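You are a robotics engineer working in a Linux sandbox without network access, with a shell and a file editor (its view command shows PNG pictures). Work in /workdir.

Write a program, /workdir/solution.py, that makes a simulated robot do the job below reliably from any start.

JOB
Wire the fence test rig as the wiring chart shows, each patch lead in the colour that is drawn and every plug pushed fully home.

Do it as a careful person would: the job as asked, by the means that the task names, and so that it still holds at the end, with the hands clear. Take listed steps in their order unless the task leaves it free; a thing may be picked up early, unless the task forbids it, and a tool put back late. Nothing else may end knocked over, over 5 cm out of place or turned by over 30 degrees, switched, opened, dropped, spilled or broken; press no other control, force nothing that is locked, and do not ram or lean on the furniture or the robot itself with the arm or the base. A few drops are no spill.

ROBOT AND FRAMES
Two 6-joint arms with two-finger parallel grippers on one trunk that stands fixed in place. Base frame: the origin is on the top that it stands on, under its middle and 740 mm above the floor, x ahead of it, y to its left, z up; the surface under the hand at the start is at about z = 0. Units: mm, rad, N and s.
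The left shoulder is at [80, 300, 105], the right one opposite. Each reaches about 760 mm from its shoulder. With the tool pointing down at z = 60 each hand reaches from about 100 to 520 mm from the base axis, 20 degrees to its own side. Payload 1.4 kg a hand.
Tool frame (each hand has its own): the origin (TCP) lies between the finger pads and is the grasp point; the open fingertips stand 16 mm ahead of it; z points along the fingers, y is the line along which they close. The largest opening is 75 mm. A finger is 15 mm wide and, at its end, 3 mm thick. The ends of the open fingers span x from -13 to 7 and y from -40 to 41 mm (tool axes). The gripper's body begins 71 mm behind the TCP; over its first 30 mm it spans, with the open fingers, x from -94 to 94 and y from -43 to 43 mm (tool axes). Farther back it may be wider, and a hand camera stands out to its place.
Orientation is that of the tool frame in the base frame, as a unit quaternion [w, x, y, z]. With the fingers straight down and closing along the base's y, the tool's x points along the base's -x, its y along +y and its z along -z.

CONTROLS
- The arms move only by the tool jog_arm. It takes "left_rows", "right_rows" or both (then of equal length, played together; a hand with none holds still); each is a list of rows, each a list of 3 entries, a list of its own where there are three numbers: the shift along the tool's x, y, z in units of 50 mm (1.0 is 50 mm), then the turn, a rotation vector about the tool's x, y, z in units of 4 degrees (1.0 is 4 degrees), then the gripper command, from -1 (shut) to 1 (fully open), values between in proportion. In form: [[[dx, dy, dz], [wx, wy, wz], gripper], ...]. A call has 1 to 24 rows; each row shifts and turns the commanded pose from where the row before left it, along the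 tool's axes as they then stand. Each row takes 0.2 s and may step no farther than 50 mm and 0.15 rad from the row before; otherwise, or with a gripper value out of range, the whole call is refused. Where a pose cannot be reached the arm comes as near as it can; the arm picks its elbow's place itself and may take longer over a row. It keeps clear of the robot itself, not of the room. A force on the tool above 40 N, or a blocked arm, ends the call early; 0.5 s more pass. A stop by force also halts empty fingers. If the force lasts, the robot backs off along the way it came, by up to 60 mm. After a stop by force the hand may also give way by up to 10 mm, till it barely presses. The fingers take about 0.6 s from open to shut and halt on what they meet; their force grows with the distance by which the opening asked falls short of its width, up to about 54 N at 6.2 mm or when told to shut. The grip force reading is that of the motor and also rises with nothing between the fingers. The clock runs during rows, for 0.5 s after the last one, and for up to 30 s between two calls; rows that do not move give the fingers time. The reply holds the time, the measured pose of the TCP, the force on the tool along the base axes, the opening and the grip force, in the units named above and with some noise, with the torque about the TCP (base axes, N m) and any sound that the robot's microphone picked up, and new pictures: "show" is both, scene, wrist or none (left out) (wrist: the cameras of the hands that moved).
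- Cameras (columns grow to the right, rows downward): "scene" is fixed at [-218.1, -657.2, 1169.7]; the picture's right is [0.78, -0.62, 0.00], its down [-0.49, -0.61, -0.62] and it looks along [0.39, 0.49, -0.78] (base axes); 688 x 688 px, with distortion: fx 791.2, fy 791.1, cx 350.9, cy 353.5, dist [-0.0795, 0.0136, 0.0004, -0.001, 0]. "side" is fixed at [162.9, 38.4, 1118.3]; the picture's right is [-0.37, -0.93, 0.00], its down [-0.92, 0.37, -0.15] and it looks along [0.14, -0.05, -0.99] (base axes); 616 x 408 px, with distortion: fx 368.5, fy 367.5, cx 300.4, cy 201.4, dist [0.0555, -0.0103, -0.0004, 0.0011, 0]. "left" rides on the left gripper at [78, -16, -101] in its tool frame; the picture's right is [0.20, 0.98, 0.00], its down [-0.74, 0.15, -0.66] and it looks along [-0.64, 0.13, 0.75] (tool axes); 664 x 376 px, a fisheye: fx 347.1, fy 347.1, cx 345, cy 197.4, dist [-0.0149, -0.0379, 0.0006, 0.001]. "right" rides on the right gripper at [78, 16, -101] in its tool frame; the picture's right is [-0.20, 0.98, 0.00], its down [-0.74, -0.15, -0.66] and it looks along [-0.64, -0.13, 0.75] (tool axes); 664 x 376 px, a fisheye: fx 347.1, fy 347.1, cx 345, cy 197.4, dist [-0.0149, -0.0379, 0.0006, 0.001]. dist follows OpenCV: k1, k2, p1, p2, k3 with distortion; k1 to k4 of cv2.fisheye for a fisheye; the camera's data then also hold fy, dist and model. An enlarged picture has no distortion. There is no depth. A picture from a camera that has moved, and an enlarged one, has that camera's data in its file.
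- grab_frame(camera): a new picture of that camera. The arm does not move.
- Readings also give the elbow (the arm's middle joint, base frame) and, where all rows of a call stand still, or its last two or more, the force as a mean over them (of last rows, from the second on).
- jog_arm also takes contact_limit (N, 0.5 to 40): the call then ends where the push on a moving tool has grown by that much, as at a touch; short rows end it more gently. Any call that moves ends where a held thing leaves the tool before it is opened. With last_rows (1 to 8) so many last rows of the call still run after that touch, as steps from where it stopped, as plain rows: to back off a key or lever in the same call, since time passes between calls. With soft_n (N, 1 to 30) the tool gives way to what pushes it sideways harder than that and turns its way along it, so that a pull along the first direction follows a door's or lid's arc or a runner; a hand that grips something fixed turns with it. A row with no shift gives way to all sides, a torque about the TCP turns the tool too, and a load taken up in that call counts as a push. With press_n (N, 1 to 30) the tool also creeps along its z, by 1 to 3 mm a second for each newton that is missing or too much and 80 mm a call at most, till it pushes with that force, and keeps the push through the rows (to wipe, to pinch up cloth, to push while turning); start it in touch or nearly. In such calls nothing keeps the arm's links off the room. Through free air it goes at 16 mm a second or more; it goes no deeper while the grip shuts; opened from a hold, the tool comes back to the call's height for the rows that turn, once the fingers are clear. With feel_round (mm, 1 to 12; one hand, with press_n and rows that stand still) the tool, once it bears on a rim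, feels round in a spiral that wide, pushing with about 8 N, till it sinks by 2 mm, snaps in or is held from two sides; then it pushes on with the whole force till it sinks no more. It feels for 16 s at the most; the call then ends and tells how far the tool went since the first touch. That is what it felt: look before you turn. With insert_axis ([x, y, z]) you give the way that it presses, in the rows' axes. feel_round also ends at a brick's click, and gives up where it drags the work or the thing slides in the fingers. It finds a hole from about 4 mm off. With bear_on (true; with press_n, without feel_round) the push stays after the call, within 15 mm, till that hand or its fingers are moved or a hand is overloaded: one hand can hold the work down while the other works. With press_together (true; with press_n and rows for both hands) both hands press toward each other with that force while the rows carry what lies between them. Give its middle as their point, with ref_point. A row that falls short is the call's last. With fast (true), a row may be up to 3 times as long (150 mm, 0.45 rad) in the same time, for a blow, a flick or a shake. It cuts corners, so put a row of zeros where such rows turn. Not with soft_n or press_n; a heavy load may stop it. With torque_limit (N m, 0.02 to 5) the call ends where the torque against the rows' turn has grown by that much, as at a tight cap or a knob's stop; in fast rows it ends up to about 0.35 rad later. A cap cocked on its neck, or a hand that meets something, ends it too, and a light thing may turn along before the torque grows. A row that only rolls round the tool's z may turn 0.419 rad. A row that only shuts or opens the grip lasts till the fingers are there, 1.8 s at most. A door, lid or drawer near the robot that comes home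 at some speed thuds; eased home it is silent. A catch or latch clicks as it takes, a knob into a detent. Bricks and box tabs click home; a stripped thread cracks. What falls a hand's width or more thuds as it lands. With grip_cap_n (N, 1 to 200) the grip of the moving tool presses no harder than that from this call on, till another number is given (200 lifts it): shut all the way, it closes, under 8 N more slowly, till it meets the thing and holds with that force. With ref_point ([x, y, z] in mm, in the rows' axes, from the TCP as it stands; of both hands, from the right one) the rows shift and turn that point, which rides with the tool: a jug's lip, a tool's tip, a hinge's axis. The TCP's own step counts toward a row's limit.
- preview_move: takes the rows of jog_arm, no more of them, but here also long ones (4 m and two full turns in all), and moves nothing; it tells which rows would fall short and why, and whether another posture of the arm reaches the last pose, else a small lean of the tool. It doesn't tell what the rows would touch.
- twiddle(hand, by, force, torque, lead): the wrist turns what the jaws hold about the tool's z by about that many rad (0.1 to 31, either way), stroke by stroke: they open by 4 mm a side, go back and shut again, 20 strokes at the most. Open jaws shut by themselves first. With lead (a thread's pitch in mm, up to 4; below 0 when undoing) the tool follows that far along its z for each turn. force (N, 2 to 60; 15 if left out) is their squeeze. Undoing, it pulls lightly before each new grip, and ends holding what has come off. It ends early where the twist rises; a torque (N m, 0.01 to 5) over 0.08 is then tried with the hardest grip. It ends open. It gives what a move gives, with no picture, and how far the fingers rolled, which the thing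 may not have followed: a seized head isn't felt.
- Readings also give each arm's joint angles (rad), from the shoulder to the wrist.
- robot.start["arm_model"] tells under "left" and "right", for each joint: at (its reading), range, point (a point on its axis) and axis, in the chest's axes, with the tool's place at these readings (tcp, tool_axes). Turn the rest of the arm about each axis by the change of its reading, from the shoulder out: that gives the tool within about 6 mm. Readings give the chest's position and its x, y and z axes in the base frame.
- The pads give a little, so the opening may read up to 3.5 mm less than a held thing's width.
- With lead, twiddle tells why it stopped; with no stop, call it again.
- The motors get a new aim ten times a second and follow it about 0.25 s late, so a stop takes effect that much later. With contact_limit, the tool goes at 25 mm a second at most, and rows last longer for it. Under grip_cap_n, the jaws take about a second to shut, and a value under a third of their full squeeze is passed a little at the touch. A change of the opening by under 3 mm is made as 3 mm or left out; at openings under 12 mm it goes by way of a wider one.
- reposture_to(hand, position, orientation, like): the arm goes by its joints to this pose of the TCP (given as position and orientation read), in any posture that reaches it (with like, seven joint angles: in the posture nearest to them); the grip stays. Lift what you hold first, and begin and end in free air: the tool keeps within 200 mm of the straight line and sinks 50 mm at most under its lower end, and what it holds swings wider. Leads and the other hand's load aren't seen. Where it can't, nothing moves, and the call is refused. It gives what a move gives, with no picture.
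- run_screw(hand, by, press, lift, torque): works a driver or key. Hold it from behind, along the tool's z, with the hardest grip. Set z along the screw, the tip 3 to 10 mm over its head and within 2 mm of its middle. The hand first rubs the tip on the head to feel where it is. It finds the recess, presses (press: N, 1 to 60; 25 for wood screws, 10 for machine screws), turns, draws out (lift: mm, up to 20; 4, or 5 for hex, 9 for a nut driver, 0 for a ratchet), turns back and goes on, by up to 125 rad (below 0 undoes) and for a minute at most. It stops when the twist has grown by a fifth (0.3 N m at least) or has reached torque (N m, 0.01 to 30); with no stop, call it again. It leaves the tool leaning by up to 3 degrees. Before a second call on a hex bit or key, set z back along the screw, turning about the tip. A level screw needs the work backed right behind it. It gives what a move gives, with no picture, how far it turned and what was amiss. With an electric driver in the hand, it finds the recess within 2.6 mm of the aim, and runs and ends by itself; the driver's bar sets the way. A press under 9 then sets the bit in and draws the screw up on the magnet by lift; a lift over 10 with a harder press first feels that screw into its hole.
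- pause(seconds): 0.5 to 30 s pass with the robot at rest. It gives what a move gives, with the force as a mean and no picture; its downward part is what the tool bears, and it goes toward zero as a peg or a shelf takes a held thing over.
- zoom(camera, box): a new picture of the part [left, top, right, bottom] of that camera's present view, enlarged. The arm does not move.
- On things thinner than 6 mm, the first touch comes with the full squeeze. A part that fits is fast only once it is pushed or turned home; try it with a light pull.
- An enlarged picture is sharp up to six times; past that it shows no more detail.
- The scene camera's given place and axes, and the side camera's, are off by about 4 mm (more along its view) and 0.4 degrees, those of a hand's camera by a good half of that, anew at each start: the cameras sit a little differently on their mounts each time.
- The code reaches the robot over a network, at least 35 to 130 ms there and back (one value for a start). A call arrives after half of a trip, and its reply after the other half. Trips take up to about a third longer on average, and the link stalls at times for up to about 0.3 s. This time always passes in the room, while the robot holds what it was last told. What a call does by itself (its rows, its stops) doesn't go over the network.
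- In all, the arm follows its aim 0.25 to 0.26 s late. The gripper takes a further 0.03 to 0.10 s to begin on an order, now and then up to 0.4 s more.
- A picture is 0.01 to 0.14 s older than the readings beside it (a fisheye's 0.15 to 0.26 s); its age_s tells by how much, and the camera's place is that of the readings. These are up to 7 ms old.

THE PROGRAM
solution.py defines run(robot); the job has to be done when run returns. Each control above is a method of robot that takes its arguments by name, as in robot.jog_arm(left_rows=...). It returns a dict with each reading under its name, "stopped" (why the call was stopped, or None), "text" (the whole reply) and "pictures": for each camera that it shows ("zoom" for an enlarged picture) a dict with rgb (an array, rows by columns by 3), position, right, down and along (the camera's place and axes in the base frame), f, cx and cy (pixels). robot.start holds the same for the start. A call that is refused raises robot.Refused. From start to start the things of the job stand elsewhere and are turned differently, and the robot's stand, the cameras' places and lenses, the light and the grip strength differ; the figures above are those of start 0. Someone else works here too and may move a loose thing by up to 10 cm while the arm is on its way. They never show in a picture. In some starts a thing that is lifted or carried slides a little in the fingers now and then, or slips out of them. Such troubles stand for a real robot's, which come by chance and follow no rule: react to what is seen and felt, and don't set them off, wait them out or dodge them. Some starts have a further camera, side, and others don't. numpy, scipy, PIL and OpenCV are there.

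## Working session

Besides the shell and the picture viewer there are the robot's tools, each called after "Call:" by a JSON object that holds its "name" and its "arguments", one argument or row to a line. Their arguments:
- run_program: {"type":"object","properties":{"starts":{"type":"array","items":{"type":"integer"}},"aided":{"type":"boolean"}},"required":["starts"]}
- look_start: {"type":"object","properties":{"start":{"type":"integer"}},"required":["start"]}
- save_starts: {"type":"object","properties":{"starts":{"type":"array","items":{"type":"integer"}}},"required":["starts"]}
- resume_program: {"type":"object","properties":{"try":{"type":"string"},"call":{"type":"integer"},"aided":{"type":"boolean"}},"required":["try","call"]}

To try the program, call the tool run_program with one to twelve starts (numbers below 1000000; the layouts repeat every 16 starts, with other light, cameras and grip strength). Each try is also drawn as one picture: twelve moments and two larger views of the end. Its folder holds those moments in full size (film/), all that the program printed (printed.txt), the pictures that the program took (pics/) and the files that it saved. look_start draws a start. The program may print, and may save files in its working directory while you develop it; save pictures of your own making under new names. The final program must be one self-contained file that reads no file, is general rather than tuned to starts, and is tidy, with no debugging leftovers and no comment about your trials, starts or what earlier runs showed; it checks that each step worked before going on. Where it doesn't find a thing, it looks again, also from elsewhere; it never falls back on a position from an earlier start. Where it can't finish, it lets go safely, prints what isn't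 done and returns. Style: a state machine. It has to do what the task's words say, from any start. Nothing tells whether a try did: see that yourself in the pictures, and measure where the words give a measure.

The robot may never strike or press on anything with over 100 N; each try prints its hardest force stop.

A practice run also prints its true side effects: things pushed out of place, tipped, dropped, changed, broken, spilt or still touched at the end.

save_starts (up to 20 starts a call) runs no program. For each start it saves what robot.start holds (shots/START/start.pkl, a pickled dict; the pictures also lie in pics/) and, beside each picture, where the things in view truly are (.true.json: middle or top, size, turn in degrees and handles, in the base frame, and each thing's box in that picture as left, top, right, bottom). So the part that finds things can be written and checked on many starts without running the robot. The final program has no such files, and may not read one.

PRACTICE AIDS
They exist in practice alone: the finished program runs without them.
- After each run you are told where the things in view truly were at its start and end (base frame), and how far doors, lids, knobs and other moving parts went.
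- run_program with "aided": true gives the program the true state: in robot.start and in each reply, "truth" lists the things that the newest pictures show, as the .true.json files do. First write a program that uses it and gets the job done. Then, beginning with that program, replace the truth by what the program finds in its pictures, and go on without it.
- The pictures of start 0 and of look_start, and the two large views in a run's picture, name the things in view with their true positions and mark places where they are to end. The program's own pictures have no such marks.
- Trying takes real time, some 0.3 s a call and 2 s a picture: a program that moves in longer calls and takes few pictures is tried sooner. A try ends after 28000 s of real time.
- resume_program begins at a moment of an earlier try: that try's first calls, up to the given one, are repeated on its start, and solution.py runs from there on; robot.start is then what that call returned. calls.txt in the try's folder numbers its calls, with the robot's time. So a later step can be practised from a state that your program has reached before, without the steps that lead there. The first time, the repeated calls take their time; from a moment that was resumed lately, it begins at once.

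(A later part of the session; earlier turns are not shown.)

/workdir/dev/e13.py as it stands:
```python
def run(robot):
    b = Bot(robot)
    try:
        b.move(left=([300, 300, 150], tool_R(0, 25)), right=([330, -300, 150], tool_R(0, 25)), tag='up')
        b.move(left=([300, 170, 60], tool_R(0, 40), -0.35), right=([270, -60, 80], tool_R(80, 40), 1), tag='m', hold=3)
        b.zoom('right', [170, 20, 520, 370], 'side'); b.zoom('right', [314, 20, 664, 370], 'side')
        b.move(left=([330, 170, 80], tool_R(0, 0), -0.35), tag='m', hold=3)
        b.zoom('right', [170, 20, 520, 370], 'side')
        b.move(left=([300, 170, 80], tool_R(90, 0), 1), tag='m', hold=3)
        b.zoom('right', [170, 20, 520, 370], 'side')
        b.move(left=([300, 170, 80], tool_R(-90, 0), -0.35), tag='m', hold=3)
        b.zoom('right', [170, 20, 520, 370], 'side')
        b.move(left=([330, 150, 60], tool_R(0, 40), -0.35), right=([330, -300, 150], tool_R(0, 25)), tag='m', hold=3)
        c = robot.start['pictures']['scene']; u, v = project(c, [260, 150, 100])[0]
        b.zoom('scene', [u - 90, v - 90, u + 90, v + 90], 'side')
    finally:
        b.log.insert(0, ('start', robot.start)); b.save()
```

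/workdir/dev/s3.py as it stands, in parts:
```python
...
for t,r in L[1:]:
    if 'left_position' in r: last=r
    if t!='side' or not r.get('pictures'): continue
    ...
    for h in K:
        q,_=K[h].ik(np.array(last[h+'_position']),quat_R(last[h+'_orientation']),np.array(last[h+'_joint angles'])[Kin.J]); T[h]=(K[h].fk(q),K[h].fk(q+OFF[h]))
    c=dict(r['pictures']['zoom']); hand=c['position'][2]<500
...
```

```bash
cd /workdir && cat > src/m1_geom.py <<'EOF'
"""Wires the fence test rig with the two arms, guided by the hand cameras.

The arms calibrate themselves on the rig's sockets. Then, lead by lead: map the bench, trace the
cables to pair the plugs, pick up a plug, measure how it sits in the fingers, find the socket's
hole with a light touch, push until it snaps home and check it. Units: mm, rad, N.
"""
import itertools
import math

import cv2
import numpy as np
from scipy.spatial.transform import Rotation

HANDS = ('left', 'right')
UP = np.array([0., 0., 1.])


# ---------------------------------------------------------------- geometry

def unit(v):
    v = np.asarray(v, float)
    return v / (np.linalg.norm(v, axis=-1, keepdims=True) + 1e-12)


def wrap(angle):
    return (angle + math.pi) % (2 * math.pi) - math.pi


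def skew(a):
    return np.array([[0., -a[2], a[1]], [a[2], 0., -a[0]], [-a[1], a[0], 0.]])


def turn(vector):
    """Rotation matrix of a rotation vector."""
    angle = math.sqrt(vector[0] ** 2 + vector[1] ** 2 + vector[2] ** 2)
    if angle < 1e-12:
        return np.eye(3)
    k = skew(vector) / angle
    return np.eye(3) + math.sin(angle) * k + (1 - math.cos(angle)) * k @ k


def turn_vector(matrix):
    return Rotation.from_matrix(matrix).as_rotvec()


def level(heading):
    """Level unit vector with that heading."""
    return np.array([math.cos(heading), math.sin(heading), 0.])


def tool_axes(heading, tilt):
    """Tool orientation with the fingers tilted from straight down toward that heading."""
    return turn(UP * heading) @ turn([0., -tilt, 0.]) @ np.diag([-1., 1., -1.])


def sample(image, pixels, border=0.):
    """Bilinear look-up at pixels of shape (..., 2)."""
    flat = np.nan_to_num(pixels.reshape(-1, 2), nan=-1e4).astype(np.float32)
    count = len(flat)
    padded = np.zeros((-(-count // 512) * 512, 2), np.float32)
    padded[:count] = np.clip(flat, -1e4, 1e4)
    out = cv2.remap(image, padded.reshape(-1, 512, 2), None, cv2.INTER_LINEAR,
                    borderMode=cv2.BORDER_CONSTANT, borderValue=(border,) * 4)
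    return out.reshape((-1,) + image.shape[2:])[:count].reshape(pixels.shape[:-1] + image.shape[2:])


def blur(image, sigma):
    return cv2.GaussianBlur(image, (0, 0), sigma)


class Chain:
    """Kinematics of one arm, over its six moving joints."""
    MOVING = [0, 1, 3, 4, 5, 6]

    def __init__(self, start, hand):
        model, chest = start['arm_model'][hand], np.array(start['chest position'], float)
        self.home = np.array(model['at'], float)[self.MOVING]
        self.limits = np.array(model['range'], float)[self.MOVING]
        self.points = np.array(model['point'], float)[self.MOVING] + chest
        self.axes = unit(np.array(model['axis'], float)[self.MOVING])
        self.tcp = np.array(model['tcp'], float) + chest
        self.tool = Rotation.from_matrix(np.array(model['tool_axes'], float).T).as_matrix()

    def links(self, q):
        """TCP, tool axes, and each joint's axis and a point on it."""
        rot, shift, axes, points = np.eye(3), np.zeros(3), [], []
        for axis, point, angle in zip(self.axes, self.points, q - self.home):
            axes.append(rot @ axis)
            points.append(rot @ point + shift)
            step = turn(axis * angle)
            shift = shift + rot @ (point - step @ point)
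            rot = rot @ step
        return rot @ self.tcp + shift, rot @ self.tool, np.array(axes), np.array(points)

    def pose(self, q):
        return self.links(q)[:2]

    def jacobian(self, q, offset=(0., 0., 0.)):
        """Shift (rows 0-2) and turn (rows 3-5) per joint, of a point given in the tool frame."""
        tcp, rot, axes, points = self.links(q)
        return np.vstack([np.cross(axes, tcp + rot @ offset - points).T, axes.T])

    def solve(self, position, rot, guess):
        """Joint angles for a pose, and their least distance to a limit (negative: out of reach)."""
        q, weight = np.array(guess, float), np.array([1., 1., 1., 200., 200., 200.])
        for _ in range(30):
            tcp, now, axes, points = self.links(q)
            error = np.r_[position - tcp, turn_vector(rot @ now.T)] * weight
            if np.linalg.norm(error) < 0.02:
                break
            jac = np.vstack([np.cross(axes, tcp - points).T, axes.T]) * weight[:, None]
            step = np.linalg.solve(jac.T @ jac + 25 * np.eye(6), jac.T @ error)
            q += step * min(1., 0.5 / np.abs(step).max())
        if np.linalg.norm(error) > 0.5:
            return q, -1.
        return q, min((q - self.limits[:, 0]).min(), (self.limits[:, 1] - q).min())


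class View:
    """A hand camera's picture. `origin` and `axes` (columns: right, down, along) are its true pose."""

    def __init__(self, picture, hand, joints, opening):
        self.rgb = np.asarray(picture['rgb'], np.float32)
        self.hand, self.joints, self.opening = hand, joints, opening
        self.focal = np.array([picture['f'], picture.get('fy', picture['f'])], float)
        self.centre = np.array([picture['cx'], picture['cy']], float)
        self.fisheye = np.array(picture['dist'], float) if picture.get('model') == 'fisheye' else None
        self.origin = self.axes = self.tcp = self.tool = None

    def _bend(self, angle):
        k, t = self.fisheye, angle * angle
        return angle * (1 + t * (k[0] + t * (k[1] + t * (k[2] + t * k[3]))))

    def pixels(self, points):
        """Pixels of base-frame points; NaN behind the camera or past the lens's edge."""
        local = (np.asarray(points, float) - self.origin) @ self.axes
        radius = np.hypot(local[..., 0], local[..., 1]) + 1e-9
        angle = np.arctan2(radius, local[..., 2])
        reach = np.tan(np.minimum(angle, 1.4)) if self.fisheye is None else self._bend(angle)
        reach = np.where(angle < 1.02, reach, np.nan)
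        return local[..., :2] * (reach / radius)[..., None] * self.focal + self.centre

    def local_rays(self, pixels):
        """Unit rays in the camera's own axes."""
        plane = (np.asarray(pixels, float) - self.centre) / self.focal
        radius = np.linalg.norm(plane, axis=-1) + 1e-9
        angle = np.arctan(radius)
        if self.fisheye is not None:
            for _ in range(8):
                angle = angle + radius - self._bend(angle)
        return np.concatenate([plane * (np.sin(angle) / radius)[..., None], np.cos(angle)[..., None]], -1)

    def at_height(self, pixels, height):
        """Where the pixels' rays meet a level plane."""
        rays = self.local_rays(pixels) @ self.axes.T
        return self.origin + rays * ((height - self.origin[2]) / np.minimum(rays[..., 2], -0.02))[..., None]

    def shows(self, points, margin=0.):
        pixels, size = np.nan_to_num(self.pixels(points), nan=-1e4), np.array(self.rgb.shape[1::-1])
        return ((pixels >= margin) & (pixels <= size - 1 - margin)).all(-1)

    def hidden_by_hand(self, margin=0.004):
        """Mask of the picture's part that the camera's own gripper covers (margin in rad)."""
        mask = np.zeros(self.rgb.shape[:2], np.uint8)
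        for part in hand_parts(self.opening)[:3]:
            local = (self.tcp + part @ self.tool.T - self.origin) @ self.axes
            flat = local[:, :2] / np.maximum(local[:, 2:], 5.)
            hull = cv2.convexHull(flat.astype(np.float32))[:, 0]
            steps = np.linspace(0, 1, 24, endpoint=False)[None, :, None]
            line = (hull[:, None] * (1 - steps) + np.roll(hull, -1, 0)[:, None] * steps).reshape(-1, 2)
            if self.fisheye is not None:
                radius = np.linalg.norm(line, axis=1, keepdims=True) + 1e-9
                line = line / radius * self._bend(np.minimum(np.arctan(radius), 1.3))
            cv2.fillPoly(mask, [np.round(line * self.focal + self.centre).astype(np.int32)], 1)
        grow = 2 * round(margin * self.focal[0]) + 1
        return cv2.dilate(mask, cv2.getStructuringElement(cv2.MORPH_ELLIPSE, (grow, grow))) > 0


# ---------------------------------------------------------------- the hand's shape (tool frame)

FINGERTIP = np.array([6.5, 0., 15.])  # the lowest point of the shut fingers, as their camera sees it
FINGER = np.array([  # sections of one finger: z, x from, x to, thickness
    [15., -13., 7., 3.], [0., -22., 9., 5.5], [-35., -46., 15., 14.], [-71., -94., 21., 24.]])


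def box_corners(x, y, z):
    return np.array(list(itertools.product(x, y, z)), float)


def hand_parts(opening):
    """Corner points of the convex parts: two fingers, the gripper's body, its motor and the camera."""
    half = opening / 2
    fingers = [np.vstack([box_corners((x0, x1), (side * half, side * (half + thick)), (z,))
                          for z, x0, x1, thick in FINGER]) for side in (-1, 1)]
    wide = max(46., half + 26.)
    return fingers + [box_corners((-94., 22.), (-wide, wide), (-101., -71.)),
                      box_corners((-75., -5.), (-35., 35.), (-200., -101.)),
                      box_corners((72., 106.), (-34., 34.), (-128., -94.))]
EOF
cat > src/m2_rig.py <<'EOF'


# ---------------------------------------------------------------- the rig

SOCKET_HEIGHT, DISC_RADIUS = 35., 8.9
SOCKETS = {  # name: (distance along the row from its left end, colour of the disc)
    'SOLAR +': (0., 'red'), 'SOLAR -': (34., 'black'),
    'BATTERY +': (110., 'red'), 'BATTERY -': (144., 'black'),
    'PV +': (222., 'red'), 'PV -': (256., 'black'), 'BAT +': (290., 'red'), 'BAT -': (324., 'black'),
    'OUT +': (358., 'red'), 'OUT -': (392., 'black'),
    'ENERGISER -': (471., 'black'), 'ENERGISER +': (505., 'red'),
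    'ENERGISER EARTH': (539., 'green'), 'ENERGISER FENCE': (573., 'yellow'),
    'METER FENCE': (650., 'yellow'), 'METER EARTH': (684., 'green')}
CHART = [  # the wiring chart: left socket, right socket, colour of the lead
    ('SOLAR +', 'PV +', 'red'), ('SOLAR -', 'PV -', 'black'),
    ('BATTERY +', 'BAT +', 'red'), ('BATTERY -', 'BAT -', 'black'),
    ('OUT +', 'ENERGISER +', 'red'), ('OUT -', 'ENERGISER -', 'black'),
    ('ENERGISER EARTH', 'METER EARTH', 'green'), ('ENERGISER FENCE', 'METER FENCE', 'yellow')]
BOXES = np.array([  # rig frame (x into the fronts, y to the left, z up): low corner, high corner
    [[0, -59, 0], [75, 25, 74]], [[0, -171, 0], [75, -83, 98]], [[0, -419, 0], [75, -195, 84]],
    [[0, -601, 0], [75, -443, 110]], [[0, -709, 0], [75, -625, 94]],
    [[40, -72, 60], [75, 38, 215]],  # the solar panel
    [[95, -720, 0], [200, 40, 500]]], float)  # the chart's board


class Rig:
    """Pose of the row of boxes: the origin lies on the bench under its leftmost socket."""

    def __init__(self, x, y, heading):
        self.origin, self.heading = np.array([x, y, 0.]), heading
        self.axes = turn(UP * heading)

    def to_base(self, points):
        return np.asarray(points, float) @ self.axes.T + self.origin

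    def to_rig(self, points):
        return (np.asarray(points, float) - self.origin) @ self.axes

    def socket(self, name):
        return self.to_base([0., -SOCKETS[name][0], SOCKET_HEIGHT])


def colour_maps(rgb):
    """How red, green and yellow each pixel is: above 1 for the full colour, about 0 for grey."""
    r, g, b = np.moveaxis(rgb, -1, 0)
    total = r + g + b + 30.
    return {'red': (r - np.maximum(g, b) - 2 * np.maximum(g - b, 0)) / total / 0.2,
            'green': (g - np.maximum(r, b)) / total / 0.09,
            'yellow': (np.minimum(r, g) - b) / total / 0.2}


def find_discs(view):
    """Pixels and colours of the red and green discs that have a hole in the middle."""
    found, maps = [], colour_maps(view.rgb)
    for colour in ('red', 'green'):
        count, labels, stats, _ = cv2.connectedComponentsWithStats((maps[colour] > 0.55).astype(np.uint8))
        for index in range(1, count):
            left, top, width, height, area = stats[index]
            if area < 30 or max(width, height) > 2.4 * min(width, height):
                continue
            part = (slice(top, top + height), slice(left, left + width))
            hull = cv2.convexHull(cv2.findNonZero((labels[part] == index).astype(np.uint8)))
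            filled = cv2.fillConvexPoly(np.zeros((height, width), np.uint8), hull, 1) > 0
            rows, columns = np.nonzero(filled)
            middle = np.array([columns.mean() + left, rows.mean() + top])
            hole = sample(maps[colour], middle[None])[0] < 0.65 * np.percentile(maps[colour][part][filled], 70)
            if hole and area > 0.7 * len(rows) > 0.42 * width * height:
                found.append((middle, colour))
    return found


def name_discs(view):
    """Names the discs of one picture by matching their spacing to the rig's: [(name, pixel)]."""
    discs = [(pixel, colour, view.at_height(pixel, SOCKET_HEIGHT)[:2]) for pixel, colour in find_discs(view)]
    discs = sorted((d for d in discs if np.linalg.norm(d[2] - view.origin[:2]) < 650), key=lambda d: -d[2][1])
    names = [name for name in SOCKETS if SOCKETS[name][1] in ('red', 'green')]
    options = {}
    for first, second in itertools.combinations(discs, 2):
        for a, b in itertools.combinations(names, 2):
            step = (second[2] - first[2]) / (SOCKETS[b][0] - SOCKETS[a][0])
            if ((first[1], second[1]) != (SOCKETS[a][1], SOCKETS[b][1])
                    or not 0.8 < np.linalg.norm(step) < 1.25 or abs(step[0]) > abs(step[1])):
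                continue
            match = []
            for name in names:
                expected = first[2] + step * (SOCKETS[name][0] - SOCKETS[a][0])
                match += [(name, index) for index, disc in enumerate(discs)
                          if disc[1] == SOCKETS[name][1] and np.linalg.norm(disc[2] - expected) < 8][:1]
            options[tuple(match)] = len(match)
    ranked = sorted(options, key=options.get, reverse=True)
    if not ranked or len(ranked[0]) < 4:
        return []
    if any(len(other) == len(ranked[0]) and not set(other) & set(ranked[0]) for other in ranked[1:]):
        return []
    return [(name, discs[index][0]) for name, index in ranked[0]]


def rim_points(view, rig, name, shift, reach, hidden):
    """Edge points between a socket's disc and its white outline, on spokes from the presumed middle.

    Returns each spoke's direction (y, z of the rig) and how far outside the nominal radius the edge lies.
    """
    angles = np.linspace(0, 2 * math.pi, 60, endpoint=False)
    spokes = np.stack([np.cos(angles), np.sin(angles)], 1)
    middle = np.array([-SOCKETS[name][0], SOCKET_HEIGHT]) + shift
    grain = np.linalg.norm(rig.socket(name) - view.origin) / view.focal[0]
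    step = max(0.06, grain / 3)
    radii = np.arange(-reach - 3 * step, reach + 3.01 * step, step)
    flat = middle + spokes[:, None] * (DISC_RADIUS + radii)[None, :, None]
    pixels = view.pixels(rig.to_base(np.concatenate([np.zeros(flat.shape[:2] + (1,)), flat], -1)))
    white = sample(view.rgb.min(-1), pixels)
    free = sample(hidden.astype(np.float32), pixels, 1.).max(1) == 0
    slope = cv2.GaussianBlur(np.gradient(white, axis=1), (5, 1), 1.)
    best = slope[:, 2:-2].argmax(1) + 2
    rows = np.arange(len(best))
    before, peak, after = slope[rows, best - 1], slope[rows, best], slope[rows, best + 1]
    offset = radii[best] + step * 0.5 * (before - after) / np.minimum(before - 2 * peak + after, -1e-6)
    good = free & (peak >= before) & (peak >= after) & (peak * max(grain, 0.2) / step > 4.)
    return spokes[good], offset[good]


def fit_rim(spokes, offsets, tolerance, free_radius):
    """Robust shift of a circle (and change of its radius) from edge offsets; also the inlier mask."""
    design = np.c_[spokes, np.ones(len(spokes))]
    damping = np.diag([1e-3, 1e-3, 1e-3 if free_radius else 30.])
    picks = np.random.default_rng(0).integers(len(spokes), size=(80, 3))
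    trials = np.linalg.solve(design[picks].transpose(0, 2, 1) @ design[picks] + damping,
                             design[picks].transpose(0, 2, 1) @ offsets[picks][..., None])[..., 0]
    solution = trials[(np.abs(trials @ design.T - offsets) < tolerance).sum(1).argmax()]
    for _ in range(3):
        inliers = np.abs(design @ solution - offsets) < tolerance
        solution = np.linalg.solve(design[inliers].T @ design[inliers] + damping, design[inliers].T @ offsets[inliers])
    return solution, inliers


def measure_sockets(view, rig, reach):
    """Exact pixels of the sockets whose whole outline shows near where it is expected: [(name, pixel)]."""
    found, hidden = [], view.hidden_by_hand()
    for name in SOCKETS:
        ray = rig.socket(name) - view.origin
        grain = np.linalg.norm(ray) / view.focal[0] / max(unit(ray) @ rig.axes[:, 0], 0.01)
        if grain > 2.4 or not view.shows(rig.socket(name), 6):
            continue
        shift = np.zeros(2)
        for span in (reach, 1.5):
            spokes, offsets = rim_points(view, rig, name, shift, span, hidden)
            if len(spokes) < 40:
                break
            solution, inliers = fit_rim(spokes, offsets, 0.25 + 0.15 * grain, True)
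            shift = shift + solution[:2]
        else:
            if inliers.sum() >= 44 and abs(solution[2]) < 0.9 and np.linalg.norm(solution[:2]) < 0.6:
                found.append((name, view.pixels(rig.socket(name) + rig.axes @ np.r_[0., shift])))
    return found


class Calibration:
    """Estimates the joints' zero errors, their sag, the cameras' mounts and the rig's pose.

    Per arm: 6 zero errors, 3 sags, the camera's shift and turn in the tool frame; then the rig's x, y, heading.
    """
    SPREAD = np.array(([0.035] * 6 + [0.01] * 3 + [2.] * 3 + [0.005] * 3) * 2 + [100., 100., 0.3])
    SCATTER = np.array([0.25] * 3 + [0.0012] * 3)  # what is left unexplained in the pose of one view

    def __init__(self, start):
        self.chains = {hand: Chain(start, hand) for hand in HANDS}
        self.mounts = {}
        for hand in HANDS:
            picture, rot = start['pictures'][hand], orientation(start, hand)
            axes = np.array([picture['right'], picture['down'], picture['along']], float).T
            self.mounts[hand] = (rot.T @ (np.array(picture['position']) - start[hand + '_position']),
                                 Rotation.from_matrix(rot.T @ axes).as_matrix())
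        self.values, self.prior = np.zeros(33), np.zeros(33)
        self.sightings, self.fingertips, self.rig = {}, {}, None

    def _arm(self, hand):
        return self.values[15 * HANDS.index(hand):][:15]

    def _levers(self, hand, q):
        """Gravity's lever about the three pitch joints, of order 1."""
        tcp, _, axes, points = self.chains[hand].links(q)
        weights = (0.3 * points[2] + 0.5 * points[3] + 0.2 * tcp, 0.7 * points[3] + 0.3 * tcp, (points[5] + tcp) / 2)
        return np.array([np.cross(at - points[j], -UP) @ axes[j] / size
                         for j, at, size in zip((1, 2, 3), weights, (250., 250., 100.))])

    def error(self, hand, q):
        """True minus read joint angles."""
        values = self._arm(hand)
        return values[:6] + np.r_[0., values[6:9] * self._levers(hand, q), 0., 0.]

    def tool_pose(self, hand, q):
        return self.chains[hand].pose(q + self.error(hand, q))

    def joints_for(self, hand, position, rot, guess):
        """Readings at which the tool truly has that pose, and their margin to the joints' limits."""
        true, margin = self.chains[hand].solve(position, rot, guess)
        return true - self.error(hand, true), margin - 0.05 if margin >= 0 else margin

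    def mount(self, hand):
        values, (origin, axes) = self._arm(hand), self.mounts[hand]
        return origin + values[9:12], turn(values[12:15]) @ axes

    def place(self, view):
        """Gives a view its true pose."""
        origin, axes = self.mount(view.hand)
        view.tcp, view.tool = self.tool_pose(view.hand, view.joints)
        view.origin, view.axes = view.tcp + view.tool @ origin, view.tool @ axes
        return view

    def note(self, view, sockets):
        if sockets:
            self.sightings[view] = ([name for name, _ in sockets], view.local_rays([pixel for _, pixel in sockets]))

    def guess_rig(self):
        """First pose of the rig, from the sightings' rays at the sockets' height."""
        along, places = [], []
        for view, (names, rays) in self.sightings.items():
            rays = rays @ view.axes.T
            places += list(view.origin + rays * ((SOCKET_HEIGHT - view.origin[2]) / rays[:, 2:]))
            along += [SOCKETS[name][0] for name in names]
        step, origin = np.polyfit(along, np.array(places)[:, :2], 1)
        self.values[30:] = self.prior[30:] = [origin[0], origin[1], math.atan2(step[0], -step[1])]
        self.rig = Rig(*self.values[30:])

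    @staticmethod
    def _ray_terms(origin, axes, points, rays):
        """Angular residuals of measured rays, and their change per shift and turn of the camera."""
        offsets = points - origin
        distance, rays = np.linalg.norm(offsets, axis=1), rays @ axes.T
        first = unit(np.cross(rays, axes[:, 1]))
        across = np.stack([first, np.cross(rays, first)], 1)
        residual = np.einsum('nij,nj->ni', across, unit(offsets)).ravel()
        slope = np.concatenate([-across / distance[:, None, None], np.cross(across, rays[:, None])], 2)
        return residual, slope.reshape(-1, 6)

    def _view_terms(self, view):
        names, rays = self.sightings[view]
        self.place(view)
        points = np.array([self.rig.socket(name) for name in names])
        residual, slope = self._ray_terms(view.origin, view.axes, points, rays)
        _, _, axes, pivots = self.chains[view.hand].links(view.joints + self.error(view.hand, view.joints))
        joints = slope @ np.vstack([np.cross(axes, view.origin - pivots).T, axes.T])
        jac, first = np.zeros((len(residual), 33)), 15 * HANDS.index(view.hand)
        jac[:, first:first + 15] = np.c_[joints, joints[:, 1:4] * self._levers(view.hand, view.joints),
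                                         slope[:, :3] @ view.tool, slope[:, 3:] @ view.tool]
        swing = np.repeat(np.cross(UP, points - self.rig.origin), 2, 0)
        jac[:, 30:] = -np.c_[slope[:, :2], (slope[:, :3] * swing).sum(1)]
        return residual, jac, slope * self.SCATTER

    def solve(self, noise=0.3):
        """Robust least squares over all sightings (noise in pixels). Returns their median misfit in pixels."""
        for _ in range(6):
            normal = np.diag(self.SPREAD ** -2.)
            gradient, misfits = normal @ (self.values - self.prior), []
            for view in self.sightings:
                residual, jac, scatter = self._view_terms(view)
                variance, shared = np.full(len(residual), (noise / view.focal[0]) ** 2 + 2e-4 ** 2), scatter @ scatter.T
                loose = shared * 400 + np.diag(variance)
                own = (variance * np.linalg.solve(loose, residual)).reshape(-1, 2)
                variance = variance + np.repeat((own ** 2).sum(1), 2) / 2
                weight = np.linalg.inv(shared + np.diag(variance))
                weight /= max(1., residual @ weight @ residual / (3. * len(residual)))
                normal, gradient = normal + jac.T @ weight @ jac, gradient + jac.T @ weight @ residual
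                misfits += list(np.linalg.norm(residual.reshape(-1, 2), axis=1) * 347.)
            for hand, ray in self.fingertips.items():
                residual, slope = self._ray_terms(*self.mount(hand), FINGERTIP[None], ray[None])
                jac = np.zeros((2, 33))
                jac[:, 15 * HANDS.index(hand) + 9:][:, :6] = slope / 0.002
                normal, gradient = normal + jac.T @ jac, gradient + jac.T @ residual / 0.002
            self.values -= np.linalg.solve(normal, gradient)
            self.rig = Rig(*self.values[30:])
        self.covariance = np.linalg.inv(normal)
        for view in self.sightings:
            self.place(view)
        return float(np.median(misfits))


def orientation(reply, hand):
    w, x, y, z = reply[hand + '_orientation']
    return Rotation.from_quat([x, y, z, w]).as_matrix()


def read_joints(reply, hand, chain):
    """The joint readings, refined by the finer reading of the TCP's position."""
    q = np.array(reply[hand + '_joint angles'], float)[Chain.MOVING]
    jac = chain.jacobian(q)[:3]
    gap = np.array(reply[hand + '_position']) - chain.pose(q)[0]
    return q + jac.T @ np.linalg.solve(jac @ jac.T + 1e4 * np.eye(3), gap)
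EOF
cat > dev/t.py <<'EOF'
import sys,pickle,glob,time
import numpy as np
np.set_printoptions(precision=2, suppress=True, linewidth=190)
for f in sorted(glob.glob('/workdir/src/m*.py')): exec(compile(open(f).read(),f,'exec'))
def load_views(run, st=None):
    L=pickle.load(open(run+'/log.pkl','rb'))
    if st is None: st=L[0][1]
    cal=Calibration(st); V=[]; last=st
    for t,r in L:
        if t=='start': continue
        if 'left_position' in r: last=r
        for k,c in (r.get('pictures') or {}).items():
            if c['position'][2]>500: continue
            h=min(HANDS,key=lambda h:abs(np.linalg.norm(np.array(c['position'])-last[h+'_position'])-129)+0.01*np.linalg.norm(np.array(c['position'])-last[h+'_position']-orientation(last,h)@cal.mounts[h][0])*100)
            v=View(c,h,read_joints(last,h,cal.chains[h]),last[h+'_gripper_width']); v.tag=t; v.truth=r.get('truth'); V.append(cal.place(v))
    return st,cal,V
def bgr(v): return np.clip(v.rgb[...,::-1],0,255).astype(np.uint8).copy()
def sheet(ims,n,path='/workdir/v/a.png'):
    ims=list(ims)
    while len(ims)%n: ims.append(ims[0]*0)
    cv2.imwrite(path,np.vstack([np.hstack(ims[i:i+n]) for i in range(0,len(ims),n)]))
EOF
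cat > dev/c1.py <<'EOF'
exec(open('/workdir/dev/t.py').read())
for s in (3,7,11,13):
    st,cal,V=load_views('runs/007_start%d'%s); t0=time.time()
    for v in V:
        n=name_discs(v); cal.note(v,n)
    print(s,[len(cal.sightings[v][0]) if v in cal.sightings else 0 for v in V])
    cal.guess_rig(); print(' coarse',cal.solve(1.5),cal.values[30:])
    for it in range(2):
        cal.sightings={}
        for v in V: cal.note(cal.place(v),measure_sockets(v,cal.rig,3.))
        print(' fine',cal.solve(),[len(cal.sightings[v][0]) if v in cal.sightings else 0 for v in V])
    for h in HANDS:
        a=cal._arm(h); print('  ',h,np.degrees(a[:6]),np.degrees(a[6:9]),a[9:12],np.degrees(a[12:]))
    print('  rig',cal.values[30:32],np.degrees(cal.values[32]),time.time()-t0)
    res={}
    for v,(names,rays) in cal.sightings.items():
        r=rays@v.axes.T; o=cal.rig.to_rig(v.origin); r=r@cal.rig.axes; P=o+r*(-o[0]/r[:,:1])
        for n,p in zip(names,P): res.setdefault(n,[]).append([-p[1]-SOCKETS[n][0],p[2]-SOCKET_HEIGHT])
    print('  du',np.array([np.mean(res[n],0)[0] if n in res else np.nan for n in SOCKETS])); print('  dz',np.array([np.mean(res[n],0)[1] if n in res else np.nan for n in SOCKETS]))
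    print('  sd',np.array([np.linalg.norm(np.std(res[n],0)) if n in res else np.nan for n in SOCKETS]))
    if s==3:
        ims=[]
        for v in V:
            if not v.tag.startswith('map'): continue
            im=bgr(v); m=v.hidden_by_hand(); im[m]=im[m]//2+np.array([90,0,90],np.uint8)
            if v in cal.sightings:
                for n in cal.sightings[v][0]: cv2.circle(im,tuple(int(round(x)) for x in v.pixels(cal.rig.socket(n))),2,(0,255,255),-1)
            ims.append(im[::-1,::-1])
        sheet(ims[:6],3)
EOF
python3 dev/c1.py
```

```text
3 [0, 0, 0, 0, 0, 0, 5, 5, 4, 0, 0, 0, 0, 0, 0, 0, 0, 5, 0, 0, 0, 0, 0, 0]
 coarse 0.5392876639081766 [482.15 363.31  -0.  ]
 fine 0.45637174696182076 [0, 0, 0, 0, 0, 0, 6, 7, 5, 4, 4, 4, 0, 4, 0, 5, 2, 7, 0, 2, 0, 5, 0, 3]
 fine 0.6509264854907528 [6, 4, 5, 2, 6, 5, 6, 7, 5, 4, 4, 4, 0, 5, 7, 4, 8, 7, 2, 4, 1, 5, 0, 5]
   left [-0.76  0.54 -1.6  -0.33 -0.37  1.24] [ 0.06  0.73 -0.  ] [ 5.14 -0.52 -7.27] [ 0.06 -0.1  -0.03]
   right [ 0.53 -0.1  -0.79 -2.83 -0.84 -4.38] [0.42 0.49 0.15] [ 0.9  -1.21 -4.7 ] [ 0.22 -0.03 -0.03]
  rig [476.95 365.06] 0.6937330178867656 12.442798852920532
  du [ 0.08 -0.03 -0.37 -0.78 -0.13  0.08  0.27  0.12  0.17  0.17 -0.43 -0.14  0.07  0.17 -0.04 -0.13]
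  dz [ 0.28  0.01  0.39 -0.07 -0.33  0.   -0.04 -0.38  0.06 -0.5  -0.04 -0.03  0.12  0.07 -0.11  0.06]
  sd [0.98 1.12 0.85 1.52 0.82 1.4  1.13 1.59 1.33 0.92 0.89 0.84 0.86 0.72 0.53 0.91]
7 [4, 0, 0, 0, 0, 0, 0, 0, 0, 0, 0, 0, 0, 0, 0, 0, 0, 4, 0, 0, 0, 0, 0, 0]
 coarse 0.11744079170177962 [428.51 412.34  -0.01]
 fine 0.21517269206470602 [7, 0, 3, 0, 0, 1, 0, 4, 0, 2, 0, 2, 0, 1, 0, 5, 0, 4, 0, 0, 0, 0, 0, 0]
 fine 0.39421122791929336 [7, 4, 5, 0, 0, 3, 0, 6, 0, 3, 2, 2, 0, 1, 0, 5, 0, 6, 3, 0, 0, 0, 0, 0]
   left [ 1.19  0.64 -0.91  2.35  0.78 -1.65] [-0.13  0.49 -0.09] [ 0.97 -2.47 -2.06] [-0.   -0.43  0.14]
   right [ 0.25  0.69 -0.22  2.95  0.32 -1.96] [ 0.12 -0.47  0.6 ] [-1.5  -0.4  -1.62] [ 0.47 -0.13 -0.03]
  rig [418.18 408.88] -0.5726408819502881 9.006249904632568
  du [-0.19  0.01 -0.37 -0.06 -0.33 -0.36 -0.06 -0.63  0.04  0.04 -0.09  0.07  0.11  0.08 -0.07 -0.05]
  dz [-0.36 -0.11 -0.16 -0.15 -0.08 -0.39 -0.07 -0.73 -0.36 -0.12 -0.27  0.08  0.09  0.12  0.27  0.2 ]
  sd [0.72 0.64 0.48 0.36 0.34 0.72 0.67 0.   0.65 0.44 0.47 0.34 0.44 0.42 0.19 0.19]
11 [0, 5, 0, 4, 0, 4, 0, 5, 0, 0, 0, 0, 0, 0, 0, 0, 0, 0, 0, 4, 0, 0, 0, 0]
 coarse 0.6118738224416811 [475.9  210.74  -0.  ]
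 fine 0.5055941037598659 [0, 8, 0, 6, 0, 6, 0, 6, 0, 5, 0, 4, 0, 2, 0, 7, 0, 7, 0, 4, 0, 3, 0, 2]
 fine 0.513950267770603 [0, 6, 0, 6, 0, 6, 0, 6, 0, 4, 0, 4, 0, 3, 0, 6, 0, 6, 0, 4, 0, 3, 0, 1]
   left [0. 0. 0. 0. 0. 0.] [0. 0. 0.] [0. 0. 0.] [0. 0. 0.]
   right [-0.1  -0.08 -0.18 -0.16  0.68 -0.7 ] [ 0.28  0.4  -0.02] [ 1.86  0.75 -6.59] [-0.03 -0.33 -0.04]
  rig [474.63 208.29] -0.176657000204986 10.479896783828735
  du [-1.17  0.47 -0.91   nan   nan  1.45 -0.54 -0.29 -0.43 -0.49  0.1   0.17  0.1   0.21   nan -0.41]
  dz [-0.56 -0.18 -0.51   nan   nan  0.35  0.04 -0.1  -0.09 -0.03  0.17  0.15 -0.05 -0.16   nan  0.25]
  sd [1.58 2.48 0.    nan  nan 0.83 0.54 0.54 0.52 0.48 0.87 0.89 0.88 0.98  nan 0.  ]
13 [0, 4, 0, 0, 0, 0, 0, 5, 0, 0, 0, 0, 0, 0, 0, 4, 0, 0, 0, 0, 0, 0, 0, 0]
 coarse 0.3221279644740237 [405.33 219.19   0.01]
 fine 0.5703117904597685 [0, 8, 0, 8, 0, 4, 0, 7, 0, 5, 0, 4, 0, 2, 0, 6, 0, 5, 0, 4, 0, 5, 0, 3]
 fine 0.5837882245276065 [0, 8, 0, 7, 0, 4, 0, 7, 0, 5, 0, 4, 0, 3, 0, 8, 0, 4, 0, 6, 0, 5, 0, 3]
   left [0. 0. 0. 0. 0. 0.] [0. 0. 0.] [0. 0. 0.] [0. 0. 0.]
   right [-0.11  0.36 -0.28  2.81 -2.01  0.6 ] [0.42 0.27 0.21] [-0.46 -2.18 -4.35] [-0.09 -0.38  0.1 ]
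  rig [406.22 216.1 ] 0.5771458127060106 9.758622884750366
  du [  nan -1.59   nan  0.2  -0.28 -1.07  0.1   0.21  0.29  0.27 -0.09  0.11  0.27 -0.07 -0.36 -0.22]
  dz [  nan -0.8    nan -0.84 -0.49 -1.04 -0.41  0.1   0.09  0.17  0.08  0.15  0.03 -0.08  0.24  0.3 ]
  sd [ nan 1.53  nan 0.   0.51 0.34 0.76 0.91 0.67 0.73 0.77 0.72 0.84 1.1  0.   0.15]
```

View /workdir/v/a.png

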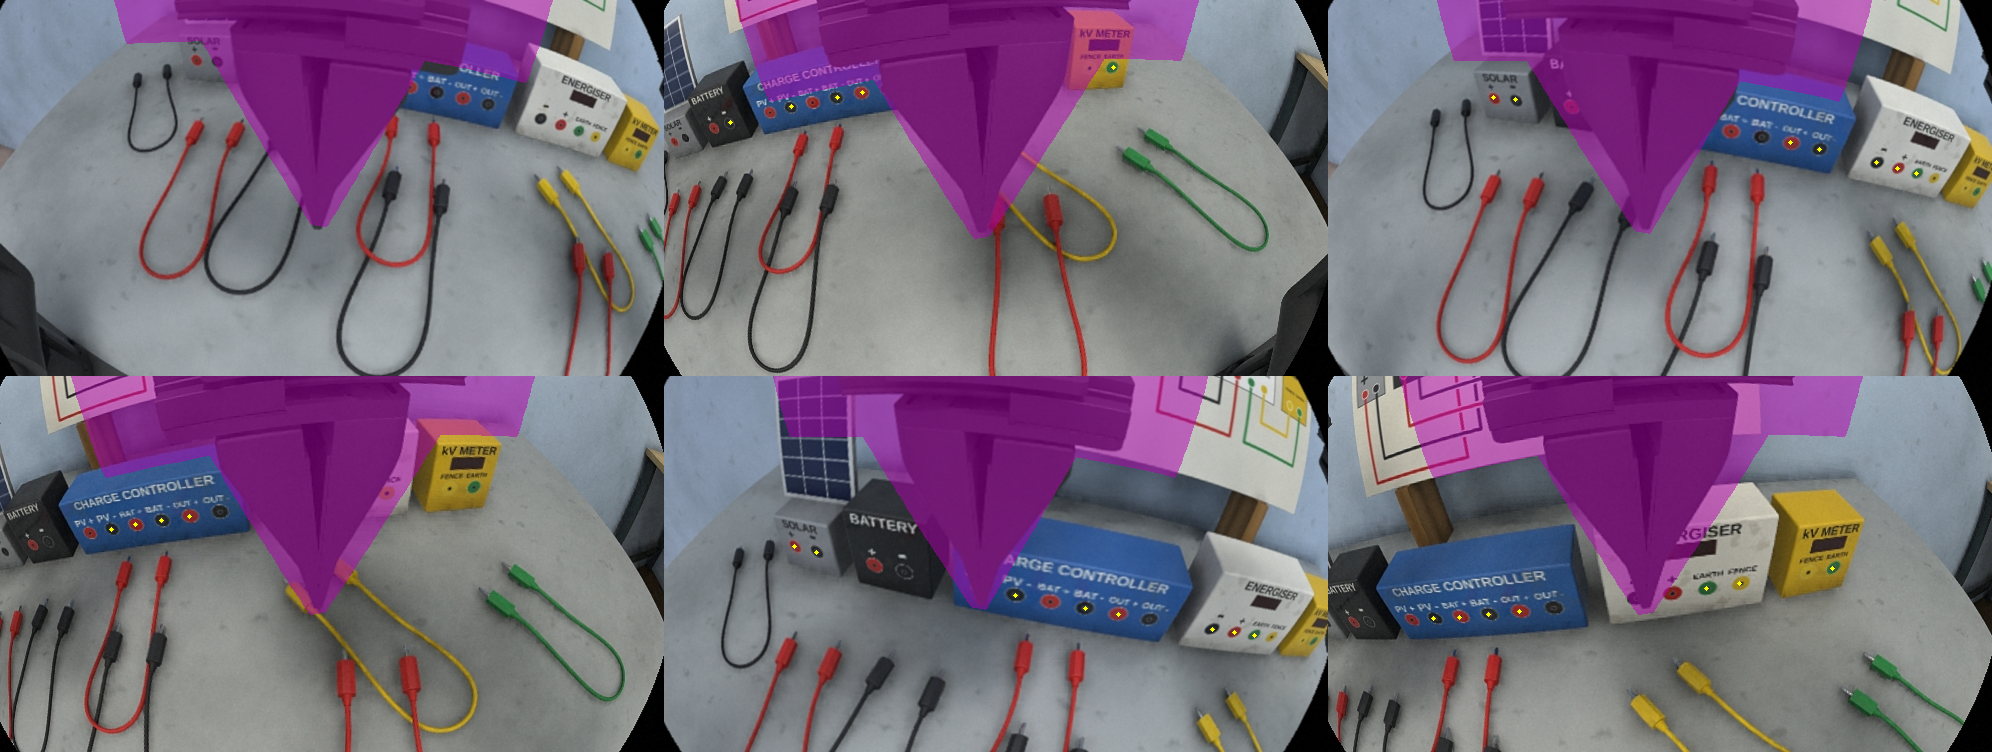

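```bash
cd /workdir && python3 - <<'EOF'
import re
s=open('src/m2_rig.py').read()
a=s.index('def find_discs'); b=s.index('def rim_points')
s=s[:a]+'''def find_controller(view):
    """The controller's three red discs, known by their blue surround and spacing: [(name, pixel)]."""
    red, discs = colour_maps(view.rgb)['red'], []
    blue = (view.rgb[..., 2] - view.rgb[..., 0]) / (view.rgb.sum(-1) + 30.) > 0.12
    count, _, stats, middles = cv2.connectedComponentsWithStats((red > 0.35).astype(np.uint8))
    around = np.array([[math.cos(a), math.sin(a)] for a in np.linspace(0, 2 * math.pi, 16, endpoint=False)])
    for (_, _, width, height, area), middle in zip(stats[1:], middles[1:]):
        if (area > max(15, 0.45 * width * height) and max(width, height) < 2.5 * min(width, height)
                and sample(blue.astype(np.float32), middle + around * [width, height] * 0.8).mean() > 0.7):
            discs.append((view.at_height(middle, SOCKET_HEIGHT), middle))
    discs.sort(key=lambda disc: -disc[0][1])
    for a, b, c in itertools.combinations(discs, 3):
        if 100 < np.linalg.norm(a[0] - c[0]) < 180 and np.linalg.norm((a[0] + c[0]) / 2 - b[0]) < 5:
            return list(zip(('PV +', 'BAT +', 'OUT +'), (a[1], b[1], c[1])))
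    return []


def face_pixels(view, rig, flat):
    """Pixels of points (y, z of the rig) on the boxes' fronts."""
    return view.pixels(rig.to_base(np.concatenate([np.zeros(flat.shape[:-1] + (1,)), flat], -1)))


def locate_disc(view, rig, name, reach):
    """Pixel of an empty socket's middle, within reach of where it is expected, by its symmetry; or None."""
    middle, step = np.array([-SOCKETS[name][0], SOCKET_HEIGHT]), 0.25
    line = np.arange(-reach - 14, reach + 14.01, step)
    patch = blur(sample(view.rgb, face_pixels(view, rig, middle + np.stack(np.meshgrid(line, line), -1))), 1.5)
    angles = np.linspace(0, 2 * math.pi, 24, endpoint=False)
    polar = np.arange(0.8, 11.7, 0.7)[:, None, None] * np.stack([np.cos(angles), np.sin(angles)], 1)

    def rings(shifts):
        return sample(patch, (shifts[..., None, None, :] + polar - line[0]) / step)

    def roundness(values):
        values = values - values.mean((-3, -2), keepdims=True)
        return (values.mean(-2) ** 2).mean((-2, -1)) / ((values ** 2).mean((-3, -2, -1)) + 2.)

    grid = np.arange(-reach, reach + 0.01, 1.)
    shifts = np.stack(np.meshgrid(grid, grid), -1).reshape(-1, 2)
    shift = shifts[roundness(rings(shifts)).argmax()]
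    for _ in range(4):
        values = rings(shift + np.array([[0, 0], [step, 0], [-step, 0], [0, step], [0, -step]]))
        odd = values - np.roll(values, 12, 2)
        odd = (odd - odd.mean(1, keepdims=True)).reshape(5, -1)
        slope = np.stack([odd[1] - odd[2], odd[3] - odd[4]], 1) / (2 * step)
        shift = shift - np.clip(np.linalg.solve(slope.T @ slope + np.eye(2), slope.T @ odd[0]), -0.7, 0.7)
    values = rings(shift)
    tints = {colour: tint.mean() for colour, tint in colour_maps(values[5:9]).items()}
    seen = max(tints, key=tints.get) if max(tints.values()) > 0.3 else 'black'
    if roundness(values) < 0.72 or seen != SOCKETS[name][1]:
        return None
    return face_pixels(view, rig, middle + shift)


def measure_sockets(view, rig, reach):
    """The empty sockets that show whole and large enough: [(name, pixel)]."""
    found, hidden = [], view.hidden_by_hand().astype(np.float32)
    for name in SOCKETS:
        ray = rig.socket(name) - view.origin
        grain = np.linalg.norm(ray) / view.focal[0] / max(unit(ray) @ rig.axes[:, 0], 0.01)
        outline = view.pixels(rig.socket(name) + box_corners((0,), (-9, 0, 9), (-9, 0, 9)) @ rig.axes.T)
        if grain < 2.2 and sample(hidden, outline, 1.).max() == 0:
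            found.append((name, locate_disc(view, rig, name, reach)))
    return [(name, pixel) for name, pixel in found if pixel is not None]


'''+s[b:]
a=s.index('def measure_sockets',s.index('def fit_rim')); b=s.index('class Calibration')
s=s[:a]+s[b:]
open('src/m2_rig.py','w').write(s)
s=open('src/m1_geom.py').read()
s=s.replace("[15., -13., 7., 3.], [0., -22., 9., 5.5], [-35., -46., 15., 14.], [-71., -94., 21., 24.]])","[15., -13., 7., 2.5], [0., -22., 9., 4.], [-58., -66., 19., 18.], [-71., -94., 21., 18.]])")
s=s.replace("for part in hand_parts(self.opening)[:3]:","slides = box_corners((-94., 22.), (-self.opening / 2 - 23, self.opening / 2 + 23), (-101., -70.))\n        for part in hand_parts(self.opening)[:2] + [slides]:")
open('src/m1_geom.py','w').write(s)
s=open('dev/c1.py').read()
s=s.replace('name_discs','find_controller').replace("for it in range(2):","for reach in (10,5,2):").replace("cal.rig,3.)","cal.rig,reach)")
open('dev/c1.py','w').write(s)
EOF
python3 dev/c1.py
```

```text
3 [0, 0, 0, 0, 0, 0, 3, 0, 0, 0, 0, 0, 0, 3, 0, 3, 0, 3, 3, 0, 3, 0, 3, 0]
 coarse 0.3788873588582033 [483.66 358.47   0.  ]
 fine 0.7410418808058615 [5, 5, 5, 3, 6, 6, 5, 7, 5, 4, 4, 4, 6, 6, 9, 8, 9, 10, 4, 6, 5, 5, 6, 5]
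 fine 0.7262739343715365 [5, 5, 5, 2, 5, 5, 6, 7, 5, 4, 4, 4, 6, 6, 9, 8, 9, 10, 4, 6, 5, 5, 6, 5]
 fine 0.7274471413558458 [5, 5, 4, 2, 5, 5, 6, 7, 5, 4, 4, 4, 6, 6, 9, 8, 9, 10, 4, 6, 5, 5, 6, 5]
   left [-0.78  0.51 -1.72 -0.21 -0.37  1.38] [ 0.18  0.81 -0.02] [ 4.99 -0.19 -8.2 ] [ 0.04 -0.   -0.05]
   right [ 0.65 -0.04 -0.94 -2.8  -0.82 -4.44] [0.4  0.58 0.11] [ 1.11 -1.5  -4.64] [ 0.2  -0.07 -0.02]
  rig [475.28 365.83] 0.8423925649625793 6.7716357707977295
  du [-0.44 -0.32  0.02 -0.14 -0.01 -0.1  -0.11  0.29  0.36  0.66  0.05  0.16  0.57  0.15  0.1  -0.13]
  dz [ 0.27  0.14 -0.1  -0.36 -0.23 -0.12 -0.26  0.02  0.07  0.14 -0.05 -0.03 -0.02 -0.08 -0.12  0.06]
  sd [0.97 1.23 1.15 1.21 1.55 1.56 1.38 1.57 1.62 1.42 1.43 1.51 1.46 0.8  0.68 0.93]
7 [0, 0, 0, 0, 0, 0, 0, 0, 0, 0, 0, 0, 0, 3, 0, 3, 3, 3, 3, 0, 3, 0, 3, 0]
 coarse 0.5612464053829037 [419.9  410.87  -0.01]
 fine 1.0018446657102305 [7, 4, 4, 2, 4, 2, 7, 6, 4, 3, 3, 2, 9, 7, 7, 9, 10, 9, 6, 3, 6, 5, 6, 6]
 fine 1.0528374784121126 [7, 3, 4, 2, 3, 2, 7, 4, 5, 4, 3, 2, 8, 7, 7, 8, 10, 9, 6, 3, 6, 5, 6, 6]
 fine 1.0636827306644303 [7, 3, 4, 2, 3, 2, 7, 4, 5, 4, 3, 2, 7, 7, 7, 8, 10, 9, 6, 3, 6, 5, 6, 6]
   left [ 0.32  0.3  -0.43  2.37  0.72 -2.11] [0.13 0.33 0.15] [ 1.69 -1.34 -4.11] [ 0.19 -0.41  0.09]
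   right [ 0.23  0.42  0.1   2.5   0.51 -2.25] [ 0.12 -0.2   0.15] [-1.05  4.04 -2.01] [ 0.38 -0.21 -0.23]
  rig [413.16 413.97] -0.0052891317354758225 6.99250864982605
  du [ 0.33  0.79 -0.13 -0.06 -0.49 -0.5  -0.59 -0.62 -0.22  0.14  0.34  0.68  0.94  0.12  0.02  0.26]
  dz [ 0.44  0.07  0.01  0.4   0.13 -0.26 -0.33 -0.45 -0.91 -1.02 -0.86 -0.46 -0.49  0.02  0.38  0.19]
  sd [1.42 1.5  1.7  1.15 1.47 1.3  1.22 1.4  1.99 1.96 2.32 2.23 1.93 0.85 1.02 1.04]
11 [0, 0, 0, 0, 0, 0, 0, 3, 0, 0, 0, 0, 0, 0, 0, 0, 0, 0, 0, 3, 0, 3, 3, 3]
 coarse 0.45027713563520305 [477.87 211.86  -0.  ]
 fine 0.5584909753869343 [0, 6, 0, 6, 1, 6, 2, 6, 0, 5, 0, 4, 0, 7, 0, 9, 0, 9, 4, 8, 4, 6, 3, 6]
 fine 0.613659807211986 [1, 6, 0, 6, 3, 6, 4, 6, 0, 5, 0, 4, 6, 6, 6, 9, 6, 9, 3, 8, 3, 6, 3, 6]
 fine 0.6232710568767481 [1, 6, 0, 6, 3, 6, 4, 6, 0, 5, 0, 4, 7, 6, 6, 9, 6, 9, 3, 8, 3, 7, 3, 6]
   left [-1.91 -0.09  0.2   7.35  1.76 -0.25] [ 0.71 -0.02  0.64] [-0.8  -4.98  3.44] [-0.3   0.19  0.23]
   right [ 3.12 -0.06 -0.25 -0.1   0.65 -0.65] [ 0.24  0.4  -0.03] [ 2.25  1.47 -6.22] [ 0.02 -0.36 -0.06]
  rig [445.48 231.38] 2.9925015289883024 6.110912561416626
  du [-0.03 -0.68 -0.09 -0.38  0.28  0.63  0.57  0.31  0.29  0.77  0.09  0.13  0.04 -0.01 -0.07 -0.31]
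  dz [ 0.1  -0.16  0.17 -0.48 -0.25 -0.31 -0.16 -0.09 -0.31 -0.25  0.25  0.23 -0.02 -0.17 -0.81 -0.21]
  sd [1.41 1.39 1.65 1.38 1.57 1.37 1.36 1.37 1.56 1.89 0.8  0.93 0.85 0.69 0.   0.53]
13 [0, 0, 0, 0, 0, 0, 0, 3, 0, 0, 0, 0, 3, 0, 3, 0, 3, 3, 0, 3, 0, 3, 0, 3]
 coarse 0.6624434860845114 [419.03 212.32  -0.01]
 fine 0.7408654350668591 [2, 8, 0, 7, 4, 3, 4, 6, 2, 5, 1, 4, 6, 7, 5, 9, 6, 8, 2, 8, 3, 7, 3, 6]
 fine 0.6492682395322026 [2, 7, 1, 7, 4, 3, 4, 6, 2, 5, 1, 4, 6, 7, 5, 9, 6, 7, 2, 8, 3, 7, 3, 6]
 fine 0.6256878135270167 [3, 7, 1, 7, 4, 3, 4, 6, 3, 5, 2, 4, 4, 7, 5, 9, 6, 7, 2, 8, 3, 7, 3, 6]
   left [ 0.68  0.58 -1.18  1.18 -1.21  1.11] [0.27 0.43 0.23] [ 4.27  2.1  -6.7 ] [-0.05 -0.11 -0.14]
   right [-1.59  0.33 -0.28  2.8  -1.99  0.55] [0.41 0.34 0.18] [-0.7  -3.02 -4.78] [-0.14 -0.32  0.14]
  rig [419.2  206.06] -0.9113908638480845 5.803475379943848
  du [-0.22 -0.39 -0.46 -0.7   0.4   0.34  0.67  0.75  0.06  0.14 -0.06  0.1  -0.12 -0.04 -0.41 -0.22]
  dz [ 0.13  0.01 -0.17 -0.53 -0.26 -0.3  -0.29 -0.18 -0.03  0.05  0.06  0.16 -0.06 -0.11  0.23  0.32]
  sd [0.99 1.28 1.   1.08 2.02 2.31 2.11 1.68 0.87 0.89 0.76 0.7  0.9  0.96 0.13 0.47]
```

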